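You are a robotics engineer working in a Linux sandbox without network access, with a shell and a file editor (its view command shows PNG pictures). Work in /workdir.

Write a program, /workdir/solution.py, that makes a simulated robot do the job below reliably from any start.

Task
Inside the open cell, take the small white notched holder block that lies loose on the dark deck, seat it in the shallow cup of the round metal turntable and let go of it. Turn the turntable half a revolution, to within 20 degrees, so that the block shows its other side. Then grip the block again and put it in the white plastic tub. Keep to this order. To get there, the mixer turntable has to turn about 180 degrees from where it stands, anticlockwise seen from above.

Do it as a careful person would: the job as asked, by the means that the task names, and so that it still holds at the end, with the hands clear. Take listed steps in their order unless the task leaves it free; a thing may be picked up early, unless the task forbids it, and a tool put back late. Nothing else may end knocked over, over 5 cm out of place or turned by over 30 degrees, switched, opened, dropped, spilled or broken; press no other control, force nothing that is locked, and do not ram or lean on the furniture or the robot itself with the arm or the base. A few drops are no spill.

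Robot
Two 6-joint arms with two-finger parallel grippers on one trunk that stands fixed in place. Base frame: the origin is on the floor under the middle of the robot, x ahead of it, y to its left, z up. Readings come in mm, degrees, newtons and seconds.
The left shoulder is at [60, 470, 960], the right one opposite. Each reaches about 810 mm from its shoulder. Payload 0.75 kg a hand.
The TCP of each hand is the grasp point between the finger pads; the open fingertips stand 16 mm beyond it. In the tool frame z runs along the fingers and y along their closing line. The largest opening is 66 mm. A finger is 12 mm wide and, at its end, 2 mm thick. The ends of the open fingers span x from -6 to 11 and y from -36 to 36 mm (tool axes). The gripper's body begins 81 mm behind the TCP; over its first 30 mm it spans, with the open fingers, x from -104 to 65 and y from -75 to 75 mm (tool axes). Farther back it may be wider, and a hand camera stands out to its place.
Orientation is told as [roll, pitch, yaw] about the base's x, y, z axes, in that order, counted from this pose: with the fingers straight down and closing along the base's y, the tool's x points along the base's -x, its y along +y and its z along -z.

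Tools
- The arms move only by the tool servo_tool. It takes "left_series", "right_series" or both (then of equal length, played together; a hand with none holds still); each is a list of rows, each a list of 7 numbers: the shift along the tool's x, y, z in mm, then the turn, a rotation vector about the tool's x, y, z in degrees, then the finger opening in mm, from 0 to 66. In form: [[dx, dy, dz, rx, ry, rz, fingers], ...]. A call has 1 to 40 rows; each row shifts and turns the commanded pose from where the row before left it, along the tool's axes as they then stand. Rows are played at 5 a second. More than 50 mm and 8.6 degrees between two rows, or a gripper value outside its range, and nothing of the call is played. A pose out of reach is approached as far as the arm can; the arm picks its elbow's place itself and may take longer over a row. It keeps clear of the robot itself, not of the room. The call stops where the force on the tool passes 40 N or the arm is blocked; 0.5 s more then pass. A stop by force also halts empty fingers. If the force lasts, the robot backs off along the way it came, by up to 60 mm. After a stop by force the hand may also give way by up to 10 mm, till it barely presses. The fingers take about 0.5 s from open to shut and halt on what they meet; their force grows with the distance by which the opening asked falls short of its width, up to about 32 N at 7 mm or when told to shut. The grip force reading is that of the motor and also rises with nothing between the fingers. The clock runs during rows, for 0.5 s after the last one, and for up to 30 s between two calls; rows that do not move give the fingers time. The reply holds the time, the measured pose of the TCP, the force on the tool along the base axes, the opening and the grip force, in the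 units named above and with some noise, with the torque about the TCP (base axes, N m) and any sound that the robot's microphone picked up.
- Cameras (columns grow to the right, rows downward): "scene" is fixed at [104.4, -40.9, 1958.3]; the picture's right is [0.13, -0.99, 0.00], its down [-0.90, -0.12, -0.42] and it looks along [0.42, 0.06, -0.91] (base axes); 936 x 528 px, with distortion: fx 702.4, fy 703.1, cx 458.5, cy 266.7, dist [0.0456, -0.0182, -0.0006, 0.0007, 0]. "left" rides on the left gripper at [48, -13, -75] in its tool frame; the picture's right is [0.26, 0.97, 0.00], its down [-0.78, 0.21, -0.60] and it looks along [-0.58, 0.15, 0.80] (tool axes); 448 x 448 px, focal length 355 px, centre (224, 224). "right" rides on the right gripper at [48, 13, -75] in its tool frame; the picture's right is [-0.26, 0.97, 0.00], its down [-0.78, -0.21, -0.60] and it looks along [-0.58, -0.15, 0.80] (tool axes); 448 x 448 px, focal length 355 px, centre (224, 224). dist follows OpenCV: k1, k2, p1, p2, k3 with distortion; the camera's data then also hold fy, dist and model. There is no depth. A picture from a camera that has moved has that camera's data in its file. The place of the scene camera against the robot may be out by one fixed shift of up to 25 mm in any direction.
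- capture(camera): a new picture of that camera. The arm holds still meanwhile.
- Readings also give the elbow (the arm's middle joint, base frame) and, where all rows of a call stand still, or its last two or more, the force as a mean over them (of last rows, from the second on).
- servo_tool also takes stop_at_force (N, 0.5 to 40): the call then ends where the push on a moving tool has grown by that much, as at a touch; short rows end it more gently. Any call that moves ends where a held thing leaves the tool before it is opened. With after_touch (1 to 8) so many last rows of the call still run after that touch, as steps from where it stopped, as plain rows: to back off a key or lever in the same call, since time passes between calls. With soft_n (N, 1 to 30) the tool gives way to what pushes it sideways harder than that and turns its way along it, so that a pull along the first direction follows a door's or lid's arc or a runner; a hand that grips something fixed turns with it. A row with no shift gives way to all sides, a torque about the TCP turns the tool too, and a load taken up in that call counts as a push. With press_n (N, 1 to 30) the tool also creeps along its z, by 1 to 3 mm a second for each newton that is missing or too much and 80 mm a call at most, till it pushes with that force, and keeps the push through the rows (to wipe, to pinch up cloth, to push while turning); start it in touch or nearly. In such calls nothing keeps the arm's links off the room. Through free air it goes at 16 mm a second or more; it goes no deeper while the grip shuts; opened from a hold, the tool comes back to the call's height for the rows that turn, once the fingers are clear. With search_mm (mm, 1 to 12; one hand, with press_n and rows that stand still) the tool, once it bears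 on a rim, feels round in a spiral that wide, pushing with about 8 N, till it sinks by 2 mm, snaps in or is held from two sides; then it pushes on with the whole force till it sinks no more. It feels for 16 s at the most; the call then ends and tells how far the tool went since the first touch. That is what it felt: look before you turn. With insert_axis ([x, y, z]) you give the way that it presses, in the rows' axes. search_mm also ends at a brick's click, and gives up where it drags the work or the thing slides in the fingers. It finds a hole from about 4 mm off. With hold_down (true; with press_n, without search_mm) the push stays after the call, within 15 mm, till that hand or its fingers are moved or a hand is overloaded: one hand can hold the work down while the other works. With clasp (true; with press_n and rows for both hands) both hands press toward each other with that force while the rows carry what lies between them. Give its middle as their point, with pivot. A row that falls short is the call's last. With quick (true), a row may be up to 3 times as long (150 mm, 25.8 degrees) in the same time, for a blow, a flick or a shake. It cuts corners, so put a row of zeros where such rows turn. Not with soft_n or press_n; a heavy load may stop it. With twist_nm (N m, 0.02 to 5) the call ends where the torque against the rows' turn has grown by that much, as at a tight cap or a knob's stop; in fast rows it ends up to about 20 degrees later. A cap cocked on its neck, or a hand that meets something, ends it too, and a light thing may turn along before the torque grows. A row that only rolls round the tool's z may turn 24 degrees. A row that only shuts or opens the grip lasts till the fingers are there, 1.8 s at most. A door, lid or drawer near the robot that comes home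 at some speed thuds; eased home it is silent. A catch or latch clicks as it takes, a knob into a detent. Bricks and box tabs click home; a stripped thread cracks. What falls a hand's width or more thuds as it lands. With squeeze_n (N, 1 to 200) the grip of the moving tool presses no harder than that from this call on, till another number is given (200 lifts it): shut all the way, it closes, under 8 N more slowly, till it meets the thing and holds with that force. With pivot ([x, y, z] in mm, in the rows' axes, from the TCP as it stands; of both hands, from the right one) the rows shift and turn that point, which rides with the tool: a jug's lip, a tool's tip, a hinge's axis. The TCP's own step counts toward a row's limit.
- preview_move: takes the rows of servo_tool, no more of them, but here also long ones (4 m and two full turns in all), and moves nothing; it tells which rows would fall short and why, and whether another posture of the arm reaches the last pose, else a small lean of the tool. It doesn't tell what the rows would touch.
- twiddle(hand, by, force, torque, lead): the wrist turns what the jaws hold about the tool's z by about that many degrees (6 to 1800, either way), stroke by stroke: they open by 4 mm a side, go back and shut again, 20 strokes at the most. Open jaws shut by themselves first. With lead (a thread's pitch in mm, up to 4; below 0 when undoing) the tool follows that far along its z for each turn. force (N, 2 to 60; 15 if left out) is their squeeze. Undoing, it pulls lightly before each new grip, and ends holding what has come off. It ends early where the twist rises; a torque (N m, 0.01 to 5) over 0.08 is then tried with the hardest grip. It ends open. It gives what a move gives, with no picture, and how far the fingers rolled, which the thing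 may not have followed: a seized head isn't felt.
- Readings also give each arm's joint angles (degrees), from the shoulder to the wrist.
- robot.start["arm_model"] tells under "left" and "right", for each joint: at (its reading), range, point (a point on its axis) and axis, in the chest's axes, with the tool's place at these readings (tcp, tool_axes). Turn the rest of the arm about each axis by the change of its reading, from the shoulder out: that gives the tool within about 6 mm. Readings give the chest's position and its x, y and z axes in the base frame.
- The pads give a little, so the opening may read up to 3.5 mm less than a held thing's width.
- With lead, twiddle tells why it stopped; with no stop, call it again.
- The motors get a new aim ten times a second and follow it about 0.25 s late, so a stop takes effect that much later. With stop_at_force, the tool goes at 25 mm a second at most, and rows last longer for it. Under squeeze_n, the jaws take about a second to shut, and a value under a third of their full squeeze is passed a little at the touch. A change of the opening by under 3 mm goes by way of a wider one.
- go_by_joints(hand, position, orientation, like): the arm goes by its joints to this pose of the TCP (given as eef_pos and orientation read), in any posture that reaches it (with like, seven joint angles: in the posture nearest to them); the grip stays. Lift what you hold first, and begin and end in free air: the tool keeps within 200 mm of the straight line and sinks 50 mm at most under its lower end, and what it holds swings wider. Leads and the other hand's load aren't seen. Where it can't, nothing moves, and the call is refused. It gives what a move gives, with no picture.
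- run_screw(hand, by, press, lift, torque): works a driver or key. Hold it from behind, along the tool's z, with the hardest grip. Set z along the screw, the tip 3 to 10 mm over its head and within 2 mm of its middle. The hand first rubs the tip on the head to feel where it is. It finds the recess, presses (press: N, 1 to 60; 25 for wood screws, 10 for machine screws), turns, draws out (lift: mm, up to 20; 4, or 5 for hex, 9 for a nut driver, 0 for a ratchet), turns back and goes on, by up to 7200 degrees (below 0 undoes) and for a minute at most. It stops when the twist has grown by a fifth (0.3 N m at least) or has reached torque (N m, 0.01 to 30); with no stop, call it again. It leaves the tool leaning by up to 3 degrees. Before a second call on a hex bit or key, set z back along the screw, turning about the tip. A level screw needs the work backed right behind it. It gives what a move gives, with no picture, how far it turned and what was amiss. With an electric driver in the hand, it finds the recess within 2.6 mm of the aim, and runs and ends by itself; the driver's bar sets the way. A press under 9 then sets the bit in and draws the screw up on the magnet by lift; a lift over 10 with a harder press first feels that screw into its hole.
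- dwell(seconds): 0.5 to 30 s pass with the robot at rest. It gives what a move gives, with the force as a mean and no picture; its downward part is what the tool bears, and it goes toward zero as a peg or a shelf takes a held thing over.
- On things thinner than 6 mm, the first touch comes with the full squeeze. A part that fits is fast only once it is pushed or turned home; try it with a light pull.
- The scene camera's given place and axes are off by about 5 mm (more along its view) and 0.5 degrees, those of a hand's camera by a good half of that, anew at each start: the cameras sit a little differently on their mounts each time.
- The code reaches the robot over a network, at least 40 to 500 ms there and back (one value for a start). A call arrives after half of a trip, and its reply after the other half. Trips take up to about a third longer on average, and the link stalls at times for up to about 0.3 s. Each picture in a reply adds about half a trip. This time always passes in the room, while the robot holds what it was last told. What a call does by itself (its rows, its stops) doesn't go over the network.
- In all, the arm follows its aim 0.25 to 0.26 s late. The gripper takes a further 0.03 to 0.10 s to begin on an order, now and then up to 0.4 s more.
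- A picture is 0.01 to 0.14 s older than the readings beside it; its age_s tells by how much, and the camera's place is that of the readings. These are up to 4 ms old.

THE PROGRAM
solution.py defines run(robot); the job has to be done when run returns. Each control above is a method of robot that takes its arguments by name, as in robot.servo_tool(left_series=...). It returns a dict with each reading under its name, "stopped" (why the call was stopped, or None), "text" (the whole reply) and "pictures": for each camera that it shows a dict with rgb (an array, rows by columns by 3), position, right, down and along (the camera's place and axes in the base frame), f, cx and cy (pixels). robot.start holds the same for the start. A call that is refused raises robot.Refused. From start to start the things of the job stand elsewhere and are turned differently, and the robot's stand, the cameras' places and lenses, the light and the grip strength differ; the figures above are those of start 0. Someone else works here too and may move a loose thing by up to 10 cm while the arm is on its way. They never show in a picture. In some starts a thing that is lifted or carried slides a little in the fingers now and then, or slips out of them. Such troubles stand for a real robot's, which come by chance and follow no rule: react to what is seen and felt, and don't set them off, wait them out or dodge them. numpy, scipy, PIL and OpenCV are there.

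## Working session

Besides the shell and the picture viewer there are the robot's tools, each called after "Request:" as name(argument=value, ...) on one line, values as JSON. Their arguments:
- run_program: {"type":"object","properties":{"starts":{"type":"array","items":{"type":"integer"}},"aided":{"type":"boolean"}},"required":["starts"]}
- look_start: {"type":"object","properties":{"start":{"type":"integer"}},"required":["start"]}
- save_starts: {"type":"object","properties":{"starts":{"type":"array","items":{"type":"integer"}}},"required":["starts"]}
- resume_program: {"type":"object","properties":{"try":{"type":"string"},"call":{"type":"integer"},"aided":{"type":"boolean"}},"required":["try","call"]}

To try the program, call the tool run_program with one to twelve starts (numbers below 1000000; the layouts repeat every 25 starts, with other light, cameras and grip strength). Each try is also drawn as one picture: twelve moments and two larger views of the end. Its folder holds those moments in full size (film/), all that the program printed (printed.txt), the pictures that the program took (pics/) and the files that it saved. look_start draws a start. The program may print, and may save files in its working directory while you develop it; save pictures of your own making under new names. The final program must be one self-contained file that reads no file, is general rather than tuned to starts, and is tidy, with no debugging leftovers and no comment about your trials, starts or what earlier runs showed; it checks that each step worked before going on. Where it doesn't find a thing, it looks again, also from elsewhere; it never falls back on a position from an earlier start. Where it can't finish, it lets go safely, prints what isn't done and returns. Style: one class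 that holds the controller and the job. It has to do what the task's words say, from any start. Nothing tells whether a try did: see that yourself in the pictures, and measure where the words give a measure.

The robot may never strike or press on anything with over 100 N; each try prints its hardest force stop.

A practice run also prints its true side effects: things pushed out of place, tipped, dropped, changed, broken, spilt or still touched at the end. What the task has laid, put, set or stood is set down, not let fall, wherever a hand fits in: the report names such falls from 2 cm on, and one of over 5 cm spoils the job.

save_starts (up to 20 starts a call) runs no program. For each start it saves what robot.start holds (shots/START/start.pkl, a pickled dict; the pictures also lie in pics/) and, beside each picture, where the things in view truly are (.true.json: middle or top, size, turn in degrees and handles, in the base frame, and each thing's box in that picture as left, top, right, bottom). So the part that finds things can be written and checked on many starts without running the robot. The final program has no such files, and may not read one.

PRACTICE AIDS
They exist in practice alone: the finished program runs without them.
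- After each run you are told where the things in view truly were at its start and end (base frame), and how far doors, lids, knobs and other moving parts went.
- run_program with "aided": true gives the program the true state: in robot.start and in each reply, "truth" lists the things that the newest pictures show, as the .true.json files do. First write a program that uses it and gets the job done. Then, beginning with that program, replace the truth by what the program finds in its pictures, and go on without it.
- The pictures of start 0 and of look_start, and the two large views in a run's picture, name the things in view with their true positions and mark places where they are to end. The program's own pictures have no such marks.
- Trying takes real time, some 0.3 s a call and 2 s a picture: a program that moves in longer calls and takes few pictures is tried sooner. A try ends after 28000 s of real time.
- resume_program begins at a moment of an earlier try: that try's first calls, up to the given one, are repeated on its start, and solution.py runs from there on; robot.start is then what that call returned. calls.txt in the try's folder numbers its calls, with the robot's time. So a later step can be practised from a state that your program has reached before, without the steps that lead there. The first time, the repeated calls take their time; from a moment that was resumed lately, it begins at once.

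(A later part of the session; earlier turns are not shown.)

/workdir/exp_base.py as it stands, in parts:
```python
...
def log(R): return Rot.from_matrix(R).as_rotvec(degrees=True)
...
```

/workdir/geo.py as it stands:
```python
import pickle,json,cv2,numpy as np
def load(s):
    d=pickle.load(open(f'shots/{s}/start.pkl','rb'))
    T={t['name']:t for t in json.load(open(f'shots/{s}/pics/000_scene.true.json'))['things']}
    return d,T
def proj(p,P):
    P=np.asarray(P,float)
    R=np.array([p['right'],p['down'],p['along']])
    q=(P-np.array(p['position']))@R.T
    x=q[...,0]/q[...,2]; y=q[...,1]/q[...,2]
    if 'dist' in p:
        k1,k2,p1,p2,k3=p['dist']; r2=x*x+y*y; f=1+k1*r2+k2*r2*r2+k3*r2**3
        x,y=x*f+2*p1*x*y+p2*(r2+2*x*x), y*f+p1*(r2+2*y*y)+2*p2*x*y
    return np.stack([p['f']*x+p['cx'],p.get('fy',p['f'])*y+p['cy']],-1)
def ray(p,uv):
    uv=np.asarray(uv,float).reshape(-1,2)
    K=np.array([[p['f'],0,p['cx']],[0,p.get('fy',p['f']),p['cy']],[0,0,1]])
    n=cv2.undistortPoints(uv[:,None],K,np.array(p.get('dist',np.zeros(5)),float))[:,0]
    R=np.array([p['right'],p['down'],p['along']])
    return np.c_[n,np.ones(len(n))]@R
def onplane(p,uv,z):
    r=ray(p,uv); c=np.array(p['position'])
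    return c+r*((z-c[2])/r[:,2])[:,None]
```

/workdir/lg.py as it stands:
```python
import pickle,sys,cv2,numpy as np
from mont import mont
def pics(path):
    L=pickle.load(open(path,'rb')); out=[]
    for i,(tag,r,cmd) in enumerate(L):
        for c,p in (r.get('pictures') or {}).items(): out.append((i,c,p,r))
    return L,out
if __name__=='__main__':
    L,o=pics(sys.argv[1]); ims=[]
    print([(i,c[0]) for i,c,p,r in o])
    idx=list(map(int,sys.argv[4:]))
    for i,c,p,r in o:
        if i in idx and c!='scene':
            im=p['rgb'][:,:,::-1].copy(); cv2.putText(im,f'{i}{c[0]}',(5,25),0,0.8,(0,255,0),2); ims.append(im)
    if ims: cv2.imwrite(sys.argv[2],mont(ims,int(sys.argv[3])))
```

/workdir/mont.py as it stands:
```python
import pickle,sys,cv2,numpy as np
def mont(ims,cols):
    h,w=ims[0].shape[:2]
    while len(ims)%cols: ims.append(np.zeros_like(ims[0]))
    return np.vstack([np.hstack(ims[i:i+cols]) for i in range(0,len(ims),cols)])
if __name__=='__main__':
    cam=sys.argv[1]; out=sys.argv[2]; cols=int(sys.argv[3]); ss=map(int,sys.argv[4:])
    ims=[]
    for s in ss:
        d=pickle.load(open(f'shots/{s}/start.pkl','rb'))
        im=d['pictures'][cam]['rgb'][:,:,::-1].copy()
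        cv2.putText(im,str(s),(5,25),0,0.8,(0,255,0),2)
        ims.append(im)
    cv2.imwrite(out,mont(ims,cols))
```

View /workdir/v/a.png

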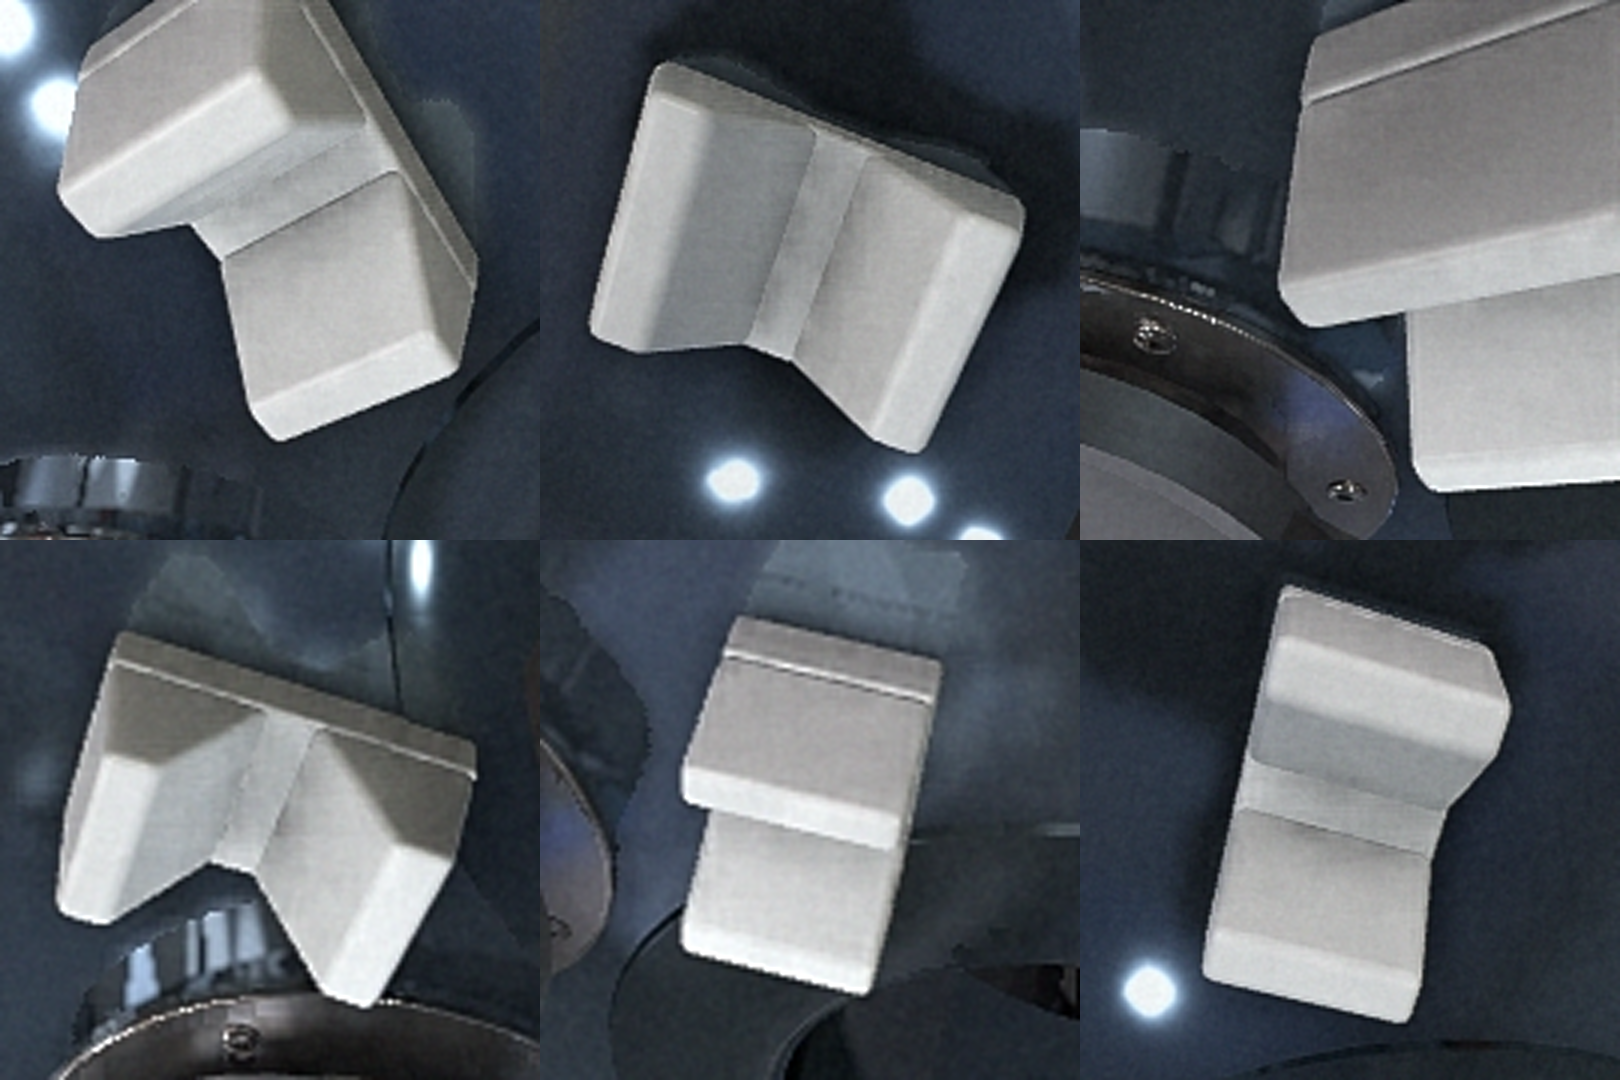

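```bash
cd /workdir; mkdir -p src; cat > src/a_head.py <<'E'
"""Seat the holder block on the mixer turntable, turn that by half a revolution, put the block in the tub.

Lengths are in mm and angles in degrees. Poses are 4 x 4 matrices; most functions take stacks of them.
"""
import itertools
from types import SimpleNamespace

import cv2
import numpy as np
from scipy.spatial import ConvexHull
from scipy.spatial.transform import Rotation


def frame(shift=(0, 0, 0), turn=(0, 0, 0)):
    """Pose from a shift and a rotation vector."""
    shift, turn = np.broadcast_arrays(np.asarray(shift, float), np.asarray(turn, float))
    pose = np.tile(np.eye(4), shift.shape[:-1] + (1, 1))
    pose[..., :3, 3] = shift
    if turn.any():
        turns = Rotation.from_rotvec(np.radians(turn).reshape(-1, 3))
        pose[..., :3, :3] = turns.as_matrix().reshape(shift.shape + (3,))
    return pose


def spin(axis, angle):
    """Pose turned about one coordinate axis."""
    angle = np.radians(angle)
    i, j = (axis + 1) % 3, (axis + 2) % 3
    pose = np.tile(np.eye(4), np.shape(angle) + (1, 1))
    pose[..., i, i] = pose[..., j, j] = np.cos(angle)
    pose[..., j, i] = np.sin(angle)
    pose[..., i, j] = -pose[..., j, i]
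    return pose


def inverse(pose):
    result = np.array(pose)
    result[..., :3, :3] = np.swapaxes(pose[..., :3, :3], -1, -2)
    result[..., :3, 3:] = -result[..., :3, :3] @ pose[..., :3, 3:]
    return result


def carry(pose, points):
    """Points of a frame, given in the frame that its pose is told in."""
    return np.asarray(points, float) @ np.swapaxes(pose[..., :3, :3], -1, -2) + pose[..., None, :3, 3]


def step(start, end):
    """Shift and rotation vector that lead from one pose to another, in the axes of the first."""
    pose = inverse(start) @ end
    turn = Rotation.from_matrix(pose[..., :3, :3].reshape(-1, 3, 3)).as_rotvec()
    return np.concatenate([pose[..., :3, 3], np.degrees(turn).reshape(pose.shape[:-2] + (3,))], -1)


def norm(vectors):
    return np.linalg.norm(vectors, axis=-1)


def unit(vectors):
    return vectors / np.maximum(norm(vectors), 1e-9)[..., None]


def wrap(angle, period=360):
    return (angle + period / 2) % period - period / 2


class Job:
    """The controller (kinematics, seeing, planning, moving) and the job that it does."""

    class Failed(Exception):
        """A step could not be done."""

    SIDE = {"left": -1, "right": 1}
    SHOULDER = {"left": np.array([60.0, 470, 960]), "right": np.array([60.0, -470, 960])}
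    UPPER_ARM, FOREARM, HAND = (60, 0, 300), 300, 199.7
    JOINT_RANGE = np.array([[-175, -104, 2, -175, -105, -175], [175, 70, 178, 175, 126, 175]])
    OPEN = 66

    DECK = 900
    CUP_TILT, CUP_HEIGHT = (-1.7, -13.3, 0), 930.0  # of the cup's floor
    RIM_OUTER, RIM_INNER, RIM_DEPTH = 68.0, 63.2, 11.2
    BLOCK = np.array([60.0, 35, 32])
    TUB = np.array([160.0, 110, 88])
    TUB_FLOOR = 4.0

E
cat > src/b_kin.py <<'E'
    # ---------------------------------------------------------------- kinematics

    def links(self, hand, joints):
        """Poses of upper arm, forearm and tool."""
        q, side = np.moveaxis(np.asarray(joints, float), -1, 0), self.SIDE[hand]
        upper = frame(self.SHOULDER[hand]) @ spin(2, side * q[0]) @ spin(1, q[1])
        fore = upper @ frame(self.UPPER_ARM) @ spin(1, q[2]) @ spin(2, side * q[3])
        wrist = fore @ frame((0, 0, self.FOREARM)) @ spin(1, q[4]) @ spin(2, side * q[5])
        return upper, fore, wrist @ frame((0, 0, self.HAND))

    def joints_for(self, hand, tool):
        """Elbow-up joint angles for a tool pose, and by how much the pose is out of reach."""
        side, upper = self.SIDE[hand], norm(self.UPPER_ARM)
        wrist = tool[..., :3, 3] - self.HAND * tool[..., :3, 2] - self.SHOULDER[hand]
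        span = norm(wrist)
        heading = np.degrees(np.arctan2(wrist[..., 1], wrist[..., 0]))
        bend = np.arccos(np.clip((span**2 - upper**2 - self.FOREARM**2) / (2 * upper * self.FOREARM), -1, 1))
        lean = np.arctan2(norm(wrist[..., :2]), wrist[..., 2])
        lean = lean - np.arctan2(self.FOREARM * np.sin(bend), upper + self.FOREARM * np.cos(bend))
        crank = np.arctan2(self.UPPER_ARM[0], self.UPPER_ARM[2])
        rest = inverse(spin(2, heading) @ spin(1, np.degrees(lean + bend))) @ tool
        angles = [np.radians(side * heading), lean - crank, bend + crank,
                  side * np.arctan2(rest[..., 1, 2], rest[..., 0, 2]),
                  np.arccos(np.clip(rest[..., 2, 2], -1, 1)),
                  side * np.arctan2(rest[..., 2, 1], -rest[..., 2, 0])]
        return np.degrees(np.stack(angles, -1)), np.maximum(span - upper - self.FOREARM, 0)

    @staticmethod
    def gravity_load(joints):
        """Rough share of the weight that each joint bears."""
        q = np.radians(np.moveaxis(joints, -1, 0))
        upper, fore, hand, none = np.sin(q[1] + 0.2), np.sin(q[1] + q[2]), np.sin(q[1] + q[2] + q[4]), 0 * q[0]
        return np.stack([none, 0.55 * upper + 0.35 * fore + 0.1 * hand, 0.8 * fore + 0.2 * hand, none, hand, none], -1)

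    def joint_error(self, hand, joints, state=None):
        """What the true joint angles differ by from the motors' readings."""
        error = (self.state if state is None else state)[..., self.slot[hand]]
        return error[..., :6] + error[..., 6:] * self.gravity_load(joints)

E
cat > src/c_shape.py <<'E'
    # ---------------------------------------------------------------- shapes

    @staticmethod
    def solid(pieces, spacing):
        """Edge samples (place, direction, normals of the faces left and right) of convex pieces."""
        edges = []
        for hull in map(ConvexHull, pieces):
            normals = hull.equations[:, :3]
            for face, corner in itertools.product(range(len(normals)), range(3)):
                other = hull.neighbors[face, corner]
                if normals[face] @ normals[other] < 0.9999:
                    start, end = hull.points[np.delete(hull.simplices[face], corner)]
                    count = int(round(norm(end - start) / spacing))
                    along = unit(np.cross(normals[face], normals[other]))
                    edges += [(start + (end - start) * (i + 0.5) / count, along, normals[face], normals[other])
                              for i in range(count)]
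        return np.array(edges)

    @staticmethod
    def loop(length, width, corner, height, spacing):
        """Points and outward normals round a level rectangle with round corners."""
        points, normals = [], []
        centres = np.array([(1, 1), (-1, 1), (-1, -1), (1, -1)]) * (length / 2 - corner, width / 2 - corner)
        for k, centre in enumerate(centres):
            count = int(np.ceil(np.pi / 2 * corner / spacing))
            straight = centres[(k + 1) % 4] - centre
            places = [(centre, k + (i + 0.5) / count) for i in range(count)]
            count = int(norm(straight) / spacing)
            places += [(centre + straight * (i + 0.5) / count, k + 1) for i in range(count)]
            for origin, quarters in places:
                normals.append(spin(2, 90 * quarters)[:3, 0])
                points.append(np.append(origin, height) + corner * normals[-1])
        return np.array(points), np.array(normals)

    @staticmethod
    def border(points, outward, behind=(0, 0, -1), face=(0, 0, 1)):
        """Edge samples round a face that looks brighter than what lies outward of it."""
        return np.stack(np.broadcast_arrays(points, np.cross(face, outward), face, behind), 1)

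    def block_shape(self, plate=6.0, foot=(4.0, 29.6), top=(19.0, 27.6), width=17.3, radius=0.8):
        half = self.BLOCK / 2
        low, level, high = radius - half[2], plate - half[2] - radius, half[2] - radius
        base = list(itertools.product((radius - half[0], half[0] - radius), (radius - half[1], half[1] - radius), (low, level)))
        profile = [(foot[0], level), (foot[1] - radius, level), (top[0], high), (top[1] - radius, high)]
        ridges = [[(end * u, side * (width - radius), w) for u, w in profile for side in (-1, 1)] for end in (-1, 1)]
        pieces = [base] + ridges
        return SimpleNamespace(edges=self.solid(pieces, 2.5), radius=radius, blur=2.0, own=True,
                               hulls=[ConvexHull(piece).equations for piece in pieces])

    def cup_shape(self):
        size = 2 * self.RIM_OUTER
        outer, out = self.loop(size, size, self.RIM_OUTER, self.RIM_DEPTH, 5)
        floor = out * self.RIM_INNER
        inner = floor + (0, 0, self.RIM_DEPTH)
        edges = [self.border(outer, out), self.border(inner, -out)[::2], self.border(floor, out, out + (0, 0, 0.3))[::2]]
        body = np.vstack([outer[::5], outer[::5] - (0, 0, self.RIM_DEPTH)])
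        return SimpleNamespace(edges=np.vstack(edges), radius=0, blur=2.0, own=False, hulls=[], body=body)

    def tub_shape(self, corner=22.0, flange=6.0, taper=14.0, foot_corner=18.0):
        length, width, height = self.TUB
        outer, out = self.loop(length, width, corner, height, 6)
        foot, wall = self.loop(length - 2 * taper, width - 2 * taper, foot_corner, 0, 6)
        wall_face = unit(wall - (0, 0, (taper - flange) / height))
        edges = [self.border(outer, out), self.border(outer - flange * out, -out)[::3],
                 self.border(foot, (0, 0, -1), face=wall_face)]
        body = np.vstack([outer[::3], foot[::3]])
        return SimpleNamespace(edges=np.vstack(edges), radius=0, blur=3.0, own=False,
                               hulls=[ConvexHull(body).equations])

    FINGER = np.array([(-0.6, 0, 16), (9.6, 0, 16), (-0.6, 2, 16), (9.6, 2, 16), (-17, 0, -58), (21.7, 0, -41),
                       (27, 6.5, -47), (22, 0, -58), (-17, 26, -45), (23, 26, -40), (22, 30, -58)])

E
cat > src/d_see.py <<'E'
    # ---------------------------------------------------------------- seeing

    def start_filter(self):
        """One Kalman filter holds the errors of the arms and cameras and the poses of the things."""
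        arm = [1.3, 0.8, 1.0, 3.0, 2.0, 2.6, 0, 0.7, 0.7, 0, 0.7, 0]
        mount = [2.0, 2.0, 3.0, 0.4, 0.4, 0.4]
        spread = {"left": arm, "right": arm, "left camera": mount, "right camera": mount,
                  "scene camera": [14, 14, 14, 0.6, 0.6, 0.6],
                  "picture": [0] * 6, "cup": [0] * 6, "tub": [0] * 6, "block": [0] * 6}
        ends = np.cumsum([len(values) for values in spread.values()])
        self.slot = {name: slice(end - len(spread[name]), end) for name, end in zip(spread, ends)}
        self.state = np.zeros(ends[-1])
        self.covariance = np.diag(np.concatenate(list(spread.values())) ** 2.0)
        self.anchor = {}
        self.shape = {"cup": self.cup_shape(), "tub": self.tub_shape(), "block": self.block_shape()}

    def reset(self, name, spread):
        slot = self.slot[name]
        self.state[slot] = self.covariance[slot] = self.covariance[:, slot] = 0
        self.covariance[slot, slot] = np.diag(np.square(spread))

    def attach(self, name, parent, pose, spread):
        """Take a thing to lie at about this pose in the frame of its parent."""
        self.anchor[name] = parent, pose
        self.reset(name, spread)

    def local_pose(self, name, state=None):
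        change, pose = (self.state if state is None else state)[..., self.slot[name]], self.anchor[name][1]
        turn = spin(2, change[..., 5]) @ spin(1, change[..., 4]) @ spin(0, change[..., 3])
        return frame(pose[:3, 3] + change[..., :3]) @ turn @ frame(-pose[:3, 3]) @ pose

    def pose(self, name, state=None):
        """Best estimate of the pose of a hand or a thing in the base frame."""
        if name == "base":
            return np.eye(4)
        if name in self.SIDE:
            return self.links(name, self.read[name] + self.joint_error(name, self.read[name], state))[2]
        return self.pose(self.anchor[name][0], state) @ self.local_pose(name, state)

    @staticmethod
    def camera_pose(picture):
        pose = frame(picture["position"])
        axes = np.array([picture["right"], picture["down"], picture["along"]], float).T
        pose[:3, :3] = Rotation.from_matrix(axes).as_matrix()
        return pose

    def view_of(self, camera, picture):
        """Prepare a picture for fitting."""
        given = self.camera_pose(picture)
        grey = picture["rgb"].astype(np.float32).mean(2)
        view = SimpleNamespace(camera=camera, picture=picture, given=given, slopes={},
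                               grey=cv2.GaussianBlur(grey, (0, 0), 0.7), free=np.ones(grey.shape, np.uint8))
        if camera in self.SIDE:
            joints = self.joints_for(camera, given @ inverse(self.mount[camera]))[0]
            drift = 0.004 * np.sqrt(norm(joints - self.read_at_picture.get(camera, joints))) * np.array([1, 2, 2, 4, 4, 4])
            index = np.arange(6) + self.slot[camera].start
            self.covariance[index, index] += drift**2
            self.read[camera] = self.read_at_picture[camera] = joints
        self.reset("picture", [0.3, 0.3, 0.3, 0.1, 0.1, 0.1])
        return view

    def eye(self, view, state):
        """Best estimate of the camera's pose."""
        error = state[..., self.slot[view.camera + " camera"]] + state[..., self.slot["picture"]]
        place = self.pose(view.camera, state) @ self.mount[view.camera] if view.camera in self.SIDE else view.given
        return place @ frame(error[..., :3], error[..., 3:])

    @staticmethod
    def project(view, points):
        picture = view.picture
        flat = points[..., :2] / np.maximum(points[..., 2:], 1)
        k1, k2 = picture.get("dist", (0, 0))[:2]
        square = np.minimum((flat**2).sum(-1, keepdims=True), 1)
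        focal = picture["f"], picture.get("fy", picture["f"])
        return flat * (1 + k1 * square + k2 * square**2) * focal + (picture["cx"], picture["cy"])

    def mask_fingers(self, view):
        to_camera = inverse(self.eye(view, self.state)) @ self.pose(view.camera)
        for side in (-1, 1):
            corners = (self.FINGER + (0, self.width[view.camera] / 2, 0)) * (1, side, 1)
            pixels = self.project(view, carry(to_camera, corners))
            cv2.fillConvexPoly(view.free, cv2.convexHull(pixels.round().astype(np.int32)), 0)
        view.free = cv2.erode(view.free, np.ones((9, 9), np.uint8))

    @staticmethod
    def pierces(eye, points, hull, grow, reach):
        """Whether the rays from the eye through the points meet a convex hull within reach times their length."""
        start = hull[:, :3] @ eye + hull[:, 3] - grow
        rate = (points - eye) @ hull[:, :3].T
        meet = -start / np.where(abs(rate) < 1e-9, 1e-9, rate)
        enter = np.where(rate < -1e-9, meet, 0).max(1)
        return enter < np.minimum(np.where(rate < -1e-9, np.inf, meet).min(1), reach)

    def outline(self, view, name, state, hiders=True):
        """Visible edge points of a thing: own coordinates, pixels, and normals that point to the dark side."""
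        shape = self.shape[name]
        eye_pose, pose = self.eye(view, state), self.pose(self.shape_parent(view, name), state)
        to_camera, eye = inverse(eye_pose) @ pose, (inverse(pose) @ eye_pose)[:3, 3]
        facing = np.einsum("nij,nj->ni", shape.edges[:, 2:], eye - shape.edges[:, 0])
        points, along = np.swapaxes(shape.edges[(facing[:, 0] > 0) & (facing[:, 1] < 0), :2], 0, 1)
        outward = unit(np.cross(along, eye - points))
        points = points + shape.radius * outward
        keep = carry(to_camera, points)[:, 2] > 20
        for hull in shape.hulls if shape.own else ():
            keep &= ~self.pierces(eye, points + 0.4 * outward, hull, shape.radius * 0.5, np.inf)
        for other in self.seen - {name} if hiders and name in self.anchor else ():
            to_other = inverse(self.pose(other, state)) @ pose
            for hull in self.shape[other].hulls:
                keep &= ~self.pierces(carry(to_other, [eye])[0], carry(to_other, points), hull, 2.5, 0.97)
        points, outward = points[keep], outward[keep]
        pixels = self.project(view, carry(to_camera, points))
        tangent = unit(self.project(view, carry(to_camera, points + 0.1 * along[keep])) - pixels)
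        return points, pixels, tangent[:, ::-1] * (-1, 1)

    @staticmethod
    def shape_parent(view, name):
        return view.camera if name == "fingers" else name

    @staticmethod
    def sample(image, pixels, outside=0.0):
        pixels = pixels.astype(np.float32)
        return cv2.remap(image, pixels[..., 0], pixels[..., 1], cv2.INTER_LINEAR, borderValue=outside)

    def find_edges(self, view, pixels, normals, reach):
        """Offsets along the normals to the nearest strong fall in brightness; NaN where there is none."""
        offsets = np.arange(-reach - 1, reach + 1.01, 0.5)
        line = pixels[:, None] + normals[:, None] * offsets[:, None]
        aside = 1.3 * normals[:, None, ::-1] * (-1, 1)
        profile = sum(self.sample(view.grey, line + k * aside, np.nan) for k in (-1, 0, 1)) / 3
        fall, offsets = np.nan_to_num(profile[:, :-2] - profile[:, 2:]), offsets[1:-1]
        peak = (fall[:, 1:-1] >= fall[:, :-2]) & (fall[:, 1:-1] >= fall[:, 2:]) & (fall[:, 1:-1] > 2)
        best = np.argmax(peak * np.sqrt(abs(fall[:, 1:-1])) * np.exp(-0.7 * (offsets[1:-1] / reach) ** 2), 1)
        before, at, after = (fall[np.arange(len(best)), best + k] for k in range(3))
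        found = offsets[best + 1] + 0.25 * (before - after) / np.minimum(before - 2 * at + after, -1e-6)
        return np.where(peak.any(1), found, np.nan), at

    def linearise(self, view, name, state, points):
        """Pixels of the points, and their derivatives by the state."""
        states = state + np.vstack([np.zeros(len(state)), 0.01 * np.eye(len(state))])
        to_camera = inverse(self.eye(view, states)) @ self.pose(self.shape_parent(view, name), states)
        pixels = self.project(view, carry(to_camera, points))
        return pixels[0], np.moveaxis(pixels[1:] - pixels[0], 0, -1) / 0.01

    def correct(self, state, slopes, misses, weights):
        """One step of the iterated Kalman update, taken from this state."""
        weighted = slopes.T * weights
        covariance = np.linalg.solve(np.eye(len(state)) + self.covariance @ weighted @ slopes, self.covariance)
        return self.state + covariance @ weighted @ (misses + slopes @ (state - self.state)), covariance

    def fit(self, view, name, state, shift, blur):
        """Fit the outline of a thing to the edges of a picture, from a guess and a shift of its image."""
        points, pixels, normals = self.outline(view, name, state)
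        aim = pixels + shift
        for _ in range(3):
            pixels, slopes = self.linearise(view, name, state, points)
            state = self.correct(state, slopes.reshape(-1, len(state)), (aim - pixels).ravel(), 1 / len(points))[0]
        for reach in (3 + 2 * blur, 3 + 2 * blur, 3 + blur, 3 + blur / 2, 3, 2.5, 2.5):
            points, pixels, normals = self.outline(view, name, state)
            shown = self.sample(view.free, pixels[None])[0] > 0 if len(points) else []
            if np.sum(shown) < 12:
                return None
            points, pixels, normals = points[shown], pixels[shown], normals[shown]
            misses, contrast = self.find_edges(view, pixels, normals, reach)
            found = np.isfinite(misses)
            misses = np.nan_to_num(misses)
            slopes = np.einsum("ni,nij->nj", normals, self.linearise(view, name, state, points)[1])
            new, left = state, misses
            for _ in range(4):
                weights = found / (1 + (4 * left / reach) ** 2) * min(1, 30 / len(points)) / 0.5**2
                new, covariance = self.correct(state, slopes, misses, weights)
                left = misses - slopes @ (new - state)
            state = new
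        good = found & (abs(left) < 1)
        change = state - self.state
        surprise = change @ np.linalg.solve(self.covariance + 1e-9 * np.eye(len(state)), change)
        return SimpleNamespace(state=state, covariance=(covariance + covariance.T) / 2, share=good.mean(), shown=shown.mean(),
                               count=good.sum(), surprise=surprise, contrast=np.median(contrast), error=np.median(abs(left[found])) if found.any() else 9)

    def match(self, view, name, state, radius):
        """Best shift of a thing's outline within a radius in the picture: its score, the shift and the blur used."""
        points, pixels, normals = self.outline(view, name, state)
        if len(points) < 12:
            return -1, None, None
        depth = (inverse(self.eye(view, state)) @ self.pose(self.shape_parent(view, name), state))[2, 3]
        scale = view.picture["f"] / max(depth, 80)
        blur = 2 ** np.clip(np.round(2 * np.log2(self.shape[name].blur * scale)) / 2, 0, 2.5)
        if blur not in view.slopes:
            smooth = cv2.GaussianBlur(view.grey, (0, 0), blur)
            slope = np.dstack([cv2.Sobel(smooth, cv2.CV_32F, 1, 0), cv2.Sobel(smooth, cv2.CV_32F, 0, 1)]) * blur / 8
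            view.slopes[blur] = (slope * view.free[..., None] / (norm(slope)[..., None] + 8)).astype(np.float32)
        count = min(int(radius * scale / blur) + 1, 30)
        shifts = blur * (np.indices((2 * count + 1,) * 2).reshape(2, -1).T - count)
        some = slice(None, None, 1 + len(points) // 70)
        slope = self.sample(view.slopes[blur], pixels[some] + shifts[:, None])
        fall = -np.einsum("snk,nk->sn", slope, normals[some])
        scores = (fall * abs(fall) / (norm(slope) + 1e-3)).mean(1)
        return scores.max(), shifts[scores.argmax()], blur

E
cat > mk.py <<'E'
import glob,sys
src=''.join(open(f).read() for f in sorted(glob.glob('/workdir/src/*.py')))
open('/workdir/job.py','w').write(src)
E
python3 mk.py; cat > off.py <<'E'
import os; os.environ['OMP_NUM_THREADS']='1'; os.environ['OPENBLAS_NUM_THREADS']='1'
from job import *
import pickle,json,time
from geo import load
from mont import mont
from lg import pics
np.set_printoptions(linewidth=200,suppress=True,precision=2)
def mount(h):
    s=1 if h=='left' else -1
    return Job.camera_pose(dict(position=(48.25,-12.7*s,-74.5),right=(.256*s,.9667,0),down=(-.7758,.2054*s,-.5967),along=(-.5768,.1529*s,.8025)))
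def blank():
    j=Job.__new__(Job); j.read={}; j.read_at_picture={}; j.seen=set(); j.width={'left':66,'right':66}; j.mount={h:mount(h) for h in j.SIDE}; j.start_filter(); return j
def draw(j,view,names,z=1,state=None):
    im=cv2.resize(view.picture['rgb'][:,:,::-1],None,fx=z,fy=z,interpolation=cv2.INTER_CUBIC)
    for n in names:
        _,px,nr=j.outline(view,n,j.state if state is None else state)
        for p,q in zip(px,nr):
            if abs(p).max()>3000: continue
            a=((p+.5)*z-.5); f=view.free[int(np.clip(p[1],0,view.free.shape[0]-1)),int(np.clip(p[0],0,view.free.shape[1]-1))]
            cv2.line(im,tuple((a*16).astype(int).tolist()),tuple(((a+q*2*z)*16).astype(int).tolist()),(0,0,255) if f else (255,128,0),1,cv2.LINE_AA,4)
    return im
E
cat > t2.py <<'E'
from off import *
L,o=pics('runs/005_start0/log.pkl'); T={t['name']:t for t in L[0][1]['truth']}
j=blank()
j.attach('cup','base',frame((593,134,j.CUP_HEIGHT),j.CUP_TILT),[50,50,2,.4,.4,0])
j.attach('block','base',frame(T['large syringe holder']['centre'],(0,0,T['large syringe holder']['yaw'])),[50,50,.3,.2,.2,20])
j.attach('tub','base',frame((553,-162,900),(0,0,-11)),[50,50,.3,.2,.2,20])
ims=[]
for i,c,p,r in o:
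    if c=='scene' or (i==0 and c=='right') or 30<i<88: continue
    t=time.time()
    v=j.view_of(c,p); j.mask_fingers(v)
    for n in ('cup','block','tub'):
        sc,sh,bl=j.match(v,n,j.state,50 if i in(0,90) or n not in j.seen else 15)
        if sc<0.15: continue
        f=j.fit(v,n,j.state,sh,bl)
        if f is None: continue
        print(i,c[0],n,'sc %.2f'%sc,sh,'share %.2f shown %.2f sur %.1f con %.0f err %.2f'%(f.share,f.shown,f.surprise,f.contrast,f.error),j.pose(n,f.state)[:3,3],round(time.time()-t,2))
        if f.share>0.55 and f.surprise<40: j.state,j.covariance=f.state,f.covariance; j.seen.add(n)
    if i in (8,20,28,90,98,104): ims.append(draw(j,v,('cup','block','tub'),1.3))
print(j.state[:36])
cv2.imwrite('v/a.png',mont(ims,3))
E
python3 t2.py
```

```text
0 l cup sc 0.35 [-1.41 24.04] share 0.97 shown 1.00 sur 2.3 con 29 err 0.12 [581.86 133.02 929.96] 0.07
0 l block sc 0.78 [ -2. -12.] share 0.83 shown 1.00 sur 3.7 con 45 err 0.35 [482.67 215.77 915.94] 0.11
2 l cup sc 0.70 [2. 2.] share 0.97 shown 1.00 sur 0.6 con 47 err 0.09 [574.81 126.63 931.99] 0.05
2 l block sc 0.53 [2.83 0.  ] share 0.86 shown 0.72 sur 3.4 con 48 err 0.34 [483.8  214.79 915.91] 0.09
4 l cup sc 0.70 [0. 0.] share 0.98 shown 0.97 sur 0.1 con 44 err 0.10 [575.31 128.69 933.12] 0.05
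4 l block sc 0.59 [0. 0.] share 0.77 shown 0.88 sur 1.2 con 41 err 0.42 [483.76 214.06 915.91] 0.08
4 l tub sc 0.19 [-18.   2.] share 0.62 shown 0.66 sur 3.6 con 35 err 0.35 [ 523.53 -151.15  900.04] 0.11
6 l cup sc 0.52 [-5.66 -2.83] share 0.94 shown 1.00 sur 6.7 con 27 err 0.14 [575.94 125.15 931.83] 0.05
6 l block sc 0.52 [4. 4.] share 0.50 shown 0.92 sur 1.2 con 40 err 0.65 [486.49 214.58 915.82] 0.09
8 l cup sc 0.48 [2.83 2.83] share 0.97 shown 0.71 sur 4.1 con 36 err 0.12 [574.52 125.5  931.61] 0.05
8 l block sc 0.84 [0. 0.] share 0.60 shown 1.00 sur 3.8 con 55 err 0.47 [483.06 211.1  915.81] 0.09
10 l cup sc 0.59 [0. 0.] share 0.98 shown 1.00 sur 0.6 con 33 err 0.09 [572.38 122.6  931.12] 0.09
10 l block sc 0.62 [0. 0.] share 0.72 shown 1.00 sur 0.8 con 46 err 0.47 [482.83 210.75 915.8 ] 0.16
12 l cup sc 0.59 [0. 0.] share 0.95 shown 0.99 sur 0.8 con 27 err 0.10 [572.32 122.09 931.13] 0.1
12 l block sc 0.41 [0. 0.] share 0.67 shown 0.52 sur 4.5 con 36 err 0.65 [481.94 211.32 915.81] 0.18
14 l cup sc 0.54 [ 0.   -2.83] share 0.95 shown 1.00 sur 1.4 con 25 err 0.08 [571.98 122.77 930.88] 0.1
14 l block sc 0.65 [-4.  0.] share 0.61 shown 1.00 sur 2.6 con 56 err 0.50 [482.18 210.25 915.76] 0.19
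16 l cup sc 0.57 [0. 0.] share 0.94 shown 1.00 sur 0.5 con 27 err 0.14 [571.49 121.32 931.02] 0.1
16 l block sc 0.46 [0. 0.] share 0.46 shown 0.62 sur 0.7 con 42 err 0.75 [481.98 210.05 915.78] 0.18
18 l cup sc 0.49 [0. 0.] share 0.94 shown 0.82 sur 1.5 con 33 err 0.15 [571.59 121.1  931.03] 0.09
18 l block sc 0.66 [0. 4.] share 0.65 shown 0.82 sur 0.3 con 59 err 0.44 [481.87 209.52 915.76] 0.17
20 l cup sc 0.61 [ 0. -2.] share 0.91 shown 1.00 sur 0.7 con 30 err 0.13 [571.36 120.86 930.93] 0.09
20 l block sc 0.74 [0. 0.] share 0.83 shown 0.93 sur 0.4 con 46 err 0.31 [481.64 209.36 915.76] 0.17
22 l cup sc 0.49 [0. 0.] share 0.85 shown 0.81 sur 1.1 con 27 err 0.13 [571.42 120.53 930.92] 0.09
22 l block sc 0.38 [0. 0.] share 0.80 shown 0.44 sur 1.7 con 61 err 0.33 [482.72 210.13 915.72] 0.17
24 l cup sc 0.57 [0. 0.] share 0.89 shown 1.00 sur 0.2 con 25 err 0.13 [572.46 121.95 931.02] 0.1
24 l block sc 0.41 [0. 0.] share 0.77 shown 0.54 sur 1.0 con 46 err 0.47 [483.02 210.2  915.7 ] 0.16
26 l cup sc 0.32 [0.   2.83] share 0.97 shown 0.50 sur 0.8 con 39 err 0.13 [572.65 122.02 931.09] 0.09
26 l block sc 0.75 [0. 0.] share 0.70 shown 1.00 sur 0.6 con 44 err 0.57 [482.76 210.29 915.7 ] 0.15
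28 l cup sc 0.43 [-2.83 -2.83] share 0.91 shown 0.90 sur 0.8 con 24 err 0.11 [572.8  122.01 931.14] 0.1
28 l block sc 0.75 [0. 0.] share 0.70 shown 1.00 sur 2.0 con 60 err 0.44 [483.01 210.05 915.69] 0.16
30 l cup sc 0.17 [-2.83  0.  ] share 0.78 shown 0.52 sur 1.4 con 18 err 0.15 [572.84 121.6  931.16] 0.09
30 l block sc 0.79 [0. 0.] share 0.86 shown 1.00 sur 0.8 con 40 err 0.33 [482.9  209.88 915.69] 0.15
90 r tub sc 0.26 [-36.   6.] share 0.62 shown 1.00 sur 6.5 con 19 err 0.35 [ 518.37 -160.12  900.25] 0.14
92 r cup sc 0.17 [-2.  6.] share 0.35 shown 0.89 sur 5.0 con 8 err 0.91 [567.04 113.39 931.16] 0.1
92 r block sc 0.51 [-14.   8.] share 0.58 shown 1.00 sur 11.1 con 32 err 0.29 [483.39 211.07 915.7 ] 0.16
94 r cup sc 0.20 [ 0. -4.] share 0.43 shown 1.00 sur 5.9 con 9 err 0.69 [575.54 126.28 931.23] 0.1
94 r block sc 0.53 [2. 4.] share 0.46 shown 1.00 sur 2.9 con 15 err 0.42 [482.73 210.06 915.73] 0.16
96 r cup sc 0.21 [12.  2.] share 0.31 shown 1.00 sur 7.1 con 1 err 0.57 [575.17 125.66 931.26] 0.09
96 r block sc 0.50 [0. 6.] share 0.48 shown 0.94 sur 3.8 con 16 err 0.24 [482.67 210.01 915.73] 0.15
98 r cup sc 0.29 [ 2. -8.] share 0.37 shown 1.00 sur 5.3 con 8 err 0.54 [572.91 122.74 931.17] 0.1
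98 r block sc 0.15 [-4. -4.] share 0.93 shown 0.26 sur 2.1 con 16 err 0.03 [483.55 211.27 915.69] 0.15
98 r tub sc 0.31 [12. -4.] share 0.54 shown 0.87 sur 18.5 con 15 err 0.34 [ 528.15 -154.94  900.18] 0.22
100 r cup sc 0.20 [4. 0.] share 0.50 shown 0.56 sur 17.5 con 11 err 0.85 [577.76 129.59 931.36] 0.08
100 r tub sc 0.36 [8. 0.] share 0.46 shown 0.89 sur 9.2 con 17 err 0.56 [ 527.74 -152.58  900.25] 0.17
102 r tub sc 0.36 [ 8. -4.] share 0.49 shown 0.94 sur 8.2 con 18 err 0.49 [ 529.63 -152.31  900.22] 0.12
104 r tub sc 0.39 [12.  0.] share 0.44 shown 1.00 sur 13.4 con 18 err 0.50 [ 532.16 -150.21  900.27] 0.1
[ 0.28  0.35 -0.    2.61  3.36 -3.11  0.   -0.13  0.2   0.   -0.15  0.   -0.01  0.12  1.4   3.82 -3.66 -1.98  0.   -0.21  0.58  0.    0.52  0.    0.23  2.66 -0.95 -0.15  0.26  0.3   1.43  0.77 -0.13
 -0.28  0.69  0.4 ]
```

View /workdir/v/a.png

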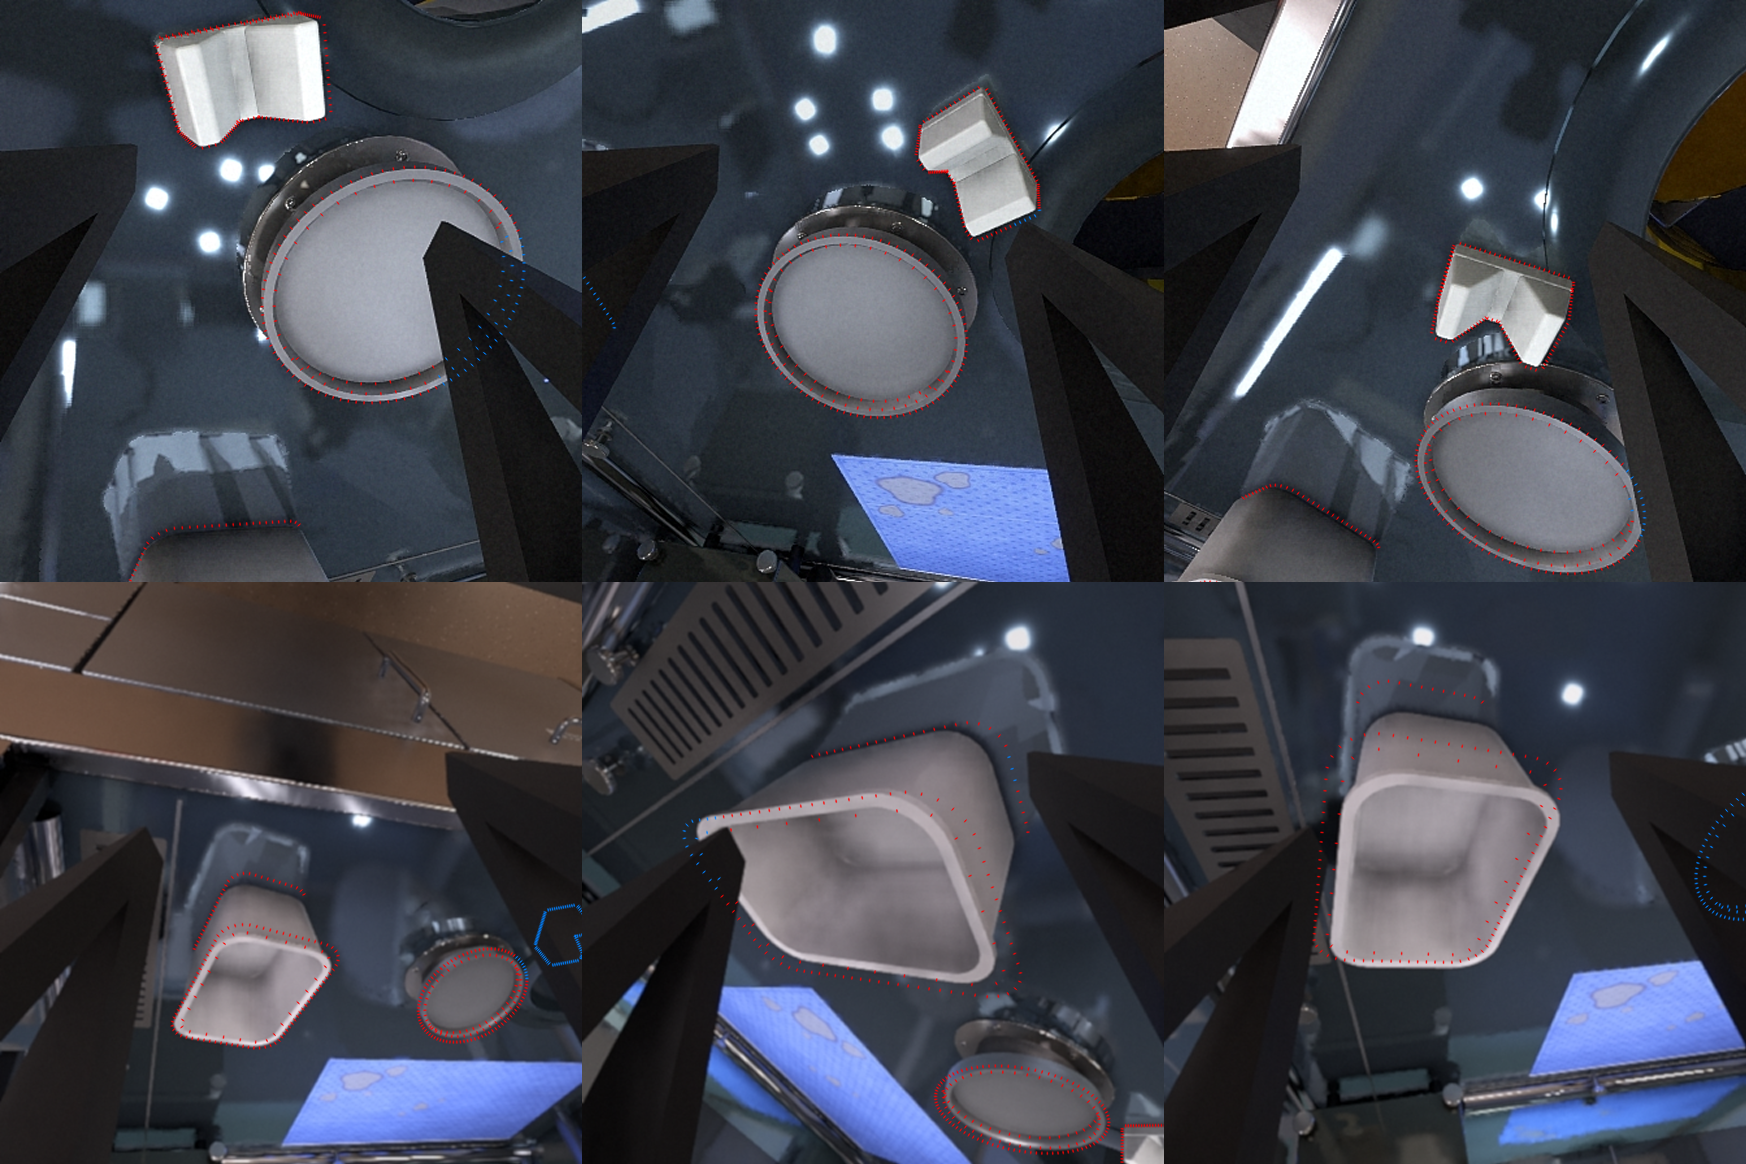

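```bash
cd /workdir; cat > t3.py <<'E'
from off import *
import sys
from scipy.optimize import minimize
def item(j,c,p,r,name,pose,g=66):
    "free fit from truth pose"
    j.width[c if c!='scene' else 'left']=g
    j.start_filter(); j.seen=set(); j.read_at_picture={}
    v=j.view_of(c,p)
    if c!='scene': j.mask_fingers(v)
    j.attach(name,'base',pose,[3,3,3,1,1,3])
    best=None
    for dy in (-5,0,5):
        x=j.state.copy(); x[j.slot[name].stop-1]=dy
        sc,sh,bl=j.match(v,name,x,45)
        if sh is None: continue
        f=j.fit(v,name,x,sh,bl)
        if f and (best is None or f.share>best.share): best=f
    if best is None: return None
    rel=inverse(j.eye(v,best.state))@j.pose(name,best.state)
    return SimpleNamespace(v=v,rel=rel,f=best)
def refit(j,it,name,reaches=(2.5,2.5)):
    v=it.v; rel=it.rel
    j.eye=lambda view,state:np.eye(4); j.pose=lambda n,s=None:rel
    for reach in reaches:
        pts,px,n=j.outline(v,name,None,False); sh=j.sample(v.free,px[None])[0]>0; pts,px,n=pts[sh],px[sh],n[sh]
        m,c=j.find_edges(v,px,n,reach); ok=np.isfinite(m); m=np.nan_to_num(m)
        D=np.eye(6)*.01; J=((j.project(v,carry(rel@frame(D[:,:3],D[:,3:]),pts))-px)*n).sum(-1).T/.01
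        l=m
        for k in range(4):
            w=ok/(1+(l*4/reach)**2); d=np.linalg.solve(J.T*w@J+np.eye(6)*.02,J.T*w@m); l=m-J@d
        rel=rel@frame(d[:3],d[3:])
    return rel,np.where(ok,np.log1p((l/.5)**2),2.5).mean(),np.median(abs(l[ok]))
def collect(name,key,z):
    out=[]
    for path in ('runs/003_start0','runs/005_start0','runs/005_start17','runs/005_start12'):
        L,o=pics(path+'/log.pkl'); g=66
        for i,c,p,r in o:
            T={t['name']:t for t in r.get('truth',[])}
            if '003' in path: T={t['name']:t for t in json.load(open('shots/0/pics/000_scene.true.json'))['things']}
            if key not in T or c=='scene': continue
            if i: g=L[i-1][1].get(c+'_grip_width',66)
            t=T[key]; j=blank()
            if name=='cup': P=frame(np.array(t['top'])+[1,0,-6],j.CUP_TILT)
            else: P=frame([*t['centre'][:2],z],(0,0,t['yaw']))
            it=item(j,c,p,r,name,P,g)
            if it and it.f.shown>.6: it.tag=(path[5:],i,c); out.append(it)
    return out
if __name__=='__main__':
    name=sys.argv[1]
    its=collect(name,*{'block':('large syringe holder',916),'tub':('plastic tub',900),'cup':('mixer cup',0)}[name])
    for it in its: print(it.tag,'%.2f %.2f d=%.0f'%(it.f.share,it.f.error,it.rel[2,3]),end=' | ')
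    pickle.dump(its,open(f'its_{name}.pkl','wb'))
E
python3 t3.py block; echo; echo; python3 t3.py tub
```

```text
('003_start0', 3, 'left') 0.79 0.37 d=340 | ('003_start0', 5, 'left') 0.92 0.26 d=223 | ('003_start0', 20, 'left') 0.68 0.54 d=225 | ('003_start0', 22, 'left') 0.69 0.21 d=171 | ('003_start0', 24, 'left') 0.73 0.34 d=168 | ('003_start0', 26, 'left') 0.57 0.51 d=160 | ('003_start0', 28, 'left') 0.47 0.26 d=215 | ('003_start0', 30, 'left') 0.48 0.29 d=215 | ('003_start0', 32, 'left') 0.50 0.20 d=216 | ('003_start0', 34, 'left') 0.45 0.19 d=217 | ('003_start0', 36, 'left') 0.45 0.35 d=215 | ('005_start0', 0, 'left') 0.91 0.29 d=420 | ('005_start0', 2, 'left') 0.93 0.11 d=253 | ('005_start0', 4, 'left') 0.86 0.18 d=235 | ('005_start0', 6, 'left') 0.64 0.50 d=174 | ('005_start0', 8, 'left') 0.70 0.41 d=190 | ('005_start0', 10, 'left') 0.74 0.39 d=232 | ('005_start0', 14, 'left') 0.68 0.38 d=215 | ('005_start0', 16, 'left') 0.67 0.45 d=154 | ('005_start0', 18, 'left') 0.77 0.26 d=206 | ('005_start0', 20, 'left') 0.82 0.33 d=235 | ('005_start0', 26, 'left') 0.74 0.45 d=231 | ('005_start0', 28, 'left') 0.77 0.37 d=230 | ('005_start0', 30, 'left') 0.97 0.19 d=243 | ('005_start0', 32, 'left') 0.96 0.13 d=244 | ('005_start0', 34, 'left') 0.97 0.16 d=244 | ('005_start0', 92, 'right') 0.96 0.19 d=430 | ('005_start0', 94, 'right') 0.97 0.23 d=389 | ('005_start0', 96, 'right') 0.97 0.20 d=370 | ('005_start17', 0, 'left') 0.90 0.31 d=413 | ('005_start17', 20, 'left') 0.76 0.41 d=196 | ('005_start17', 26, 'left') 0.81 0.41 d=237 | ('005_start17', 28, 'left') 0.75 0.35 d=204 | ('005_start17', 30, 'left') 0.66 0.67 d=235 | ('005_start17', 32, 'left') 0.64 0.67 d=235 | ('005_start17', 34, 'left') 0.95 0.32 d=231 | ('005_start17', 88, 'right') 0.94 0.12 d=373 | ('005_start17',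 90, 'right') 0.95 0.11 d=378 | ('005_start17', 92, 'right') 0.30 0.54 d=391 | ('005_start17', 96, 'right') 0.89 0.16 d=343 | ('005_start17', 98, 'right') 0.84 0.27 d=300 | ('005_start12', 6, 'left') 0.25 0.44 d=195 | ('005_start12', 10, 'left') 0.69 0.41 d=194 | ('005_start12', 12, 'left') 0.77 0.38 d=236 | ('005_start12', 14, 'left') 0.59 0.59 d=186 | ('005_start12', 16, 'left') 0.72 0.43 d=224 | ('005_start12', 20, 'left') 0.67 0.33 d=234 | ('005_start12', 24, 'left') 0.80 0.34 d=205 | ('005_start12', 26, 'left') 0.68 0.38 d=240 | ('005_start12', 28, 'left') 0.72 0.43 d=246 | ('005_start12', 30, 'left') 0.79 0.32 d=209 | ('005_start12', 32, 'left') 0.79 0.30 d=209 | ('005_start12', 34, 'left') 0.86 0.33 d=209 | ('005_start12', 36, 'left') 0.34 0.86 d=198 | ('005_start12', 38, 'left') 0.37 0.65 d=198 | ('005_start12', 77, 'right') 0.46 0.72 d=540 | ('005_start12', 79, 'right') 0.67 0.47 d=305 | ('005_start12', 81, 'right') 0.86 0.15 d=306 | ('005_start12', 83, 'right') 0.71 0.39 d=315 | ('005_start12', 85, 'right') 0.98 0.19 d=281 | ('005_start12', 87, 'right') 0.88 0.28 d=302 | ('005_start12', 89, 'right') 0.97 0.31 d=274 | ('005_start12', 93, 'right') 0.28 0.24 d=285 | 

('003_start0', 39, 'left') 0.79 0.31 d=402 | ('003_start0', 41, 'left') 0.85 0.15 d=292 | ('005_start0', 4, 'left') 0.78 0.35 d=479 | ('005_start0', 90, 'right') 0.76 0.43 d=498 | ('005_start0', 98, 'right') 0.74 0.40 d=292 | ('005_start0', 100, 'right') 0.67 0.67 d=301 | ('005_start0', 102, 'right') 0.66 0.37 d=296 | ('005_start0', 104, 'right') 0.69 0.59 d=328 | ('005_start17', 0, 'right') 0.70 0.37 d=486 | ('005_start17', 2, 'left') 0.82 0.35 d=466 | ('005_start17', 4, 'left') 0.69 0.33 d=395 | ('005_start17', 6, 'left') 0.70 0.30 d=425 | ('005_start17', 8, 'left') 0.70 0.29 d=399 | ('005_start17',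 10, 'left') 0.84 0.30 d=404 | ('005_start17', 12, 'left') 0.89 0.25 d=452 | ('005_start17', 16, 'left') 0.75 0.40 d=408 | ('005_start17', 41, 'left') 0.48 0.53 d=221 | ('005_start17', 46, 'left') 0.36 0.26 d=195 | ('005_start17', 51, 'left') 0.27 0.21 d=198 | ('005_start17', 73, 'left') 0.37 0.25 d=192 | ('005_start17', 86, 'right') 0.84 0.54 d=550 | ('005_start17', 100, 'right') 0.67 0.44 d=282 | ('005_start17', 102, 'right') 0.65 0.44 d=293 | ('005_start17', 104, 'right') 0.70 0.47 d=317 | ('005_start17', 106, 'right') 0.58 0.66 d=287 | ('005_start12', 2, 'left') 0.69 0.58 d=434 | ('005_start12', 4, 'left') 0.67 0.33 d=382 | ('005_start12', 6, 'left') 0.65 0.46 d=378 | ('005_start12', 8, 'left') 0.70 0.41 d=388 | ('005_start12', 10, 'left') 0.67 0.44 d=357 | ('005_start12', 12, 'left') 0.65 0.36 d=411 | ('005_start12', 14, 'left') 0.64 0.32 d=358 | ('005_start12', 16, 'left') 0.59 0.28 d=405 | ('005_start12', 18, 'left') 0.60 0.41 d=345 | ('005_start12', 20, 'left') 0.62 0.37 d=397 | ('005_start12', 46, 'left') 0.45 0.08 d=183 | ('005_start12', 77, 'right') 0.80 0.30 d=597 | ('005_start12', 91, 'right') 0.71 0.39 d=311 | ('005_start12', 93, 'right') 0.64 0.53 d=318 | ('005_start12', 95, 'right') 0.90 0.23 d=341 | ('005_start12', 97, 'right') 0.70 0.38 d=338 | 
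```

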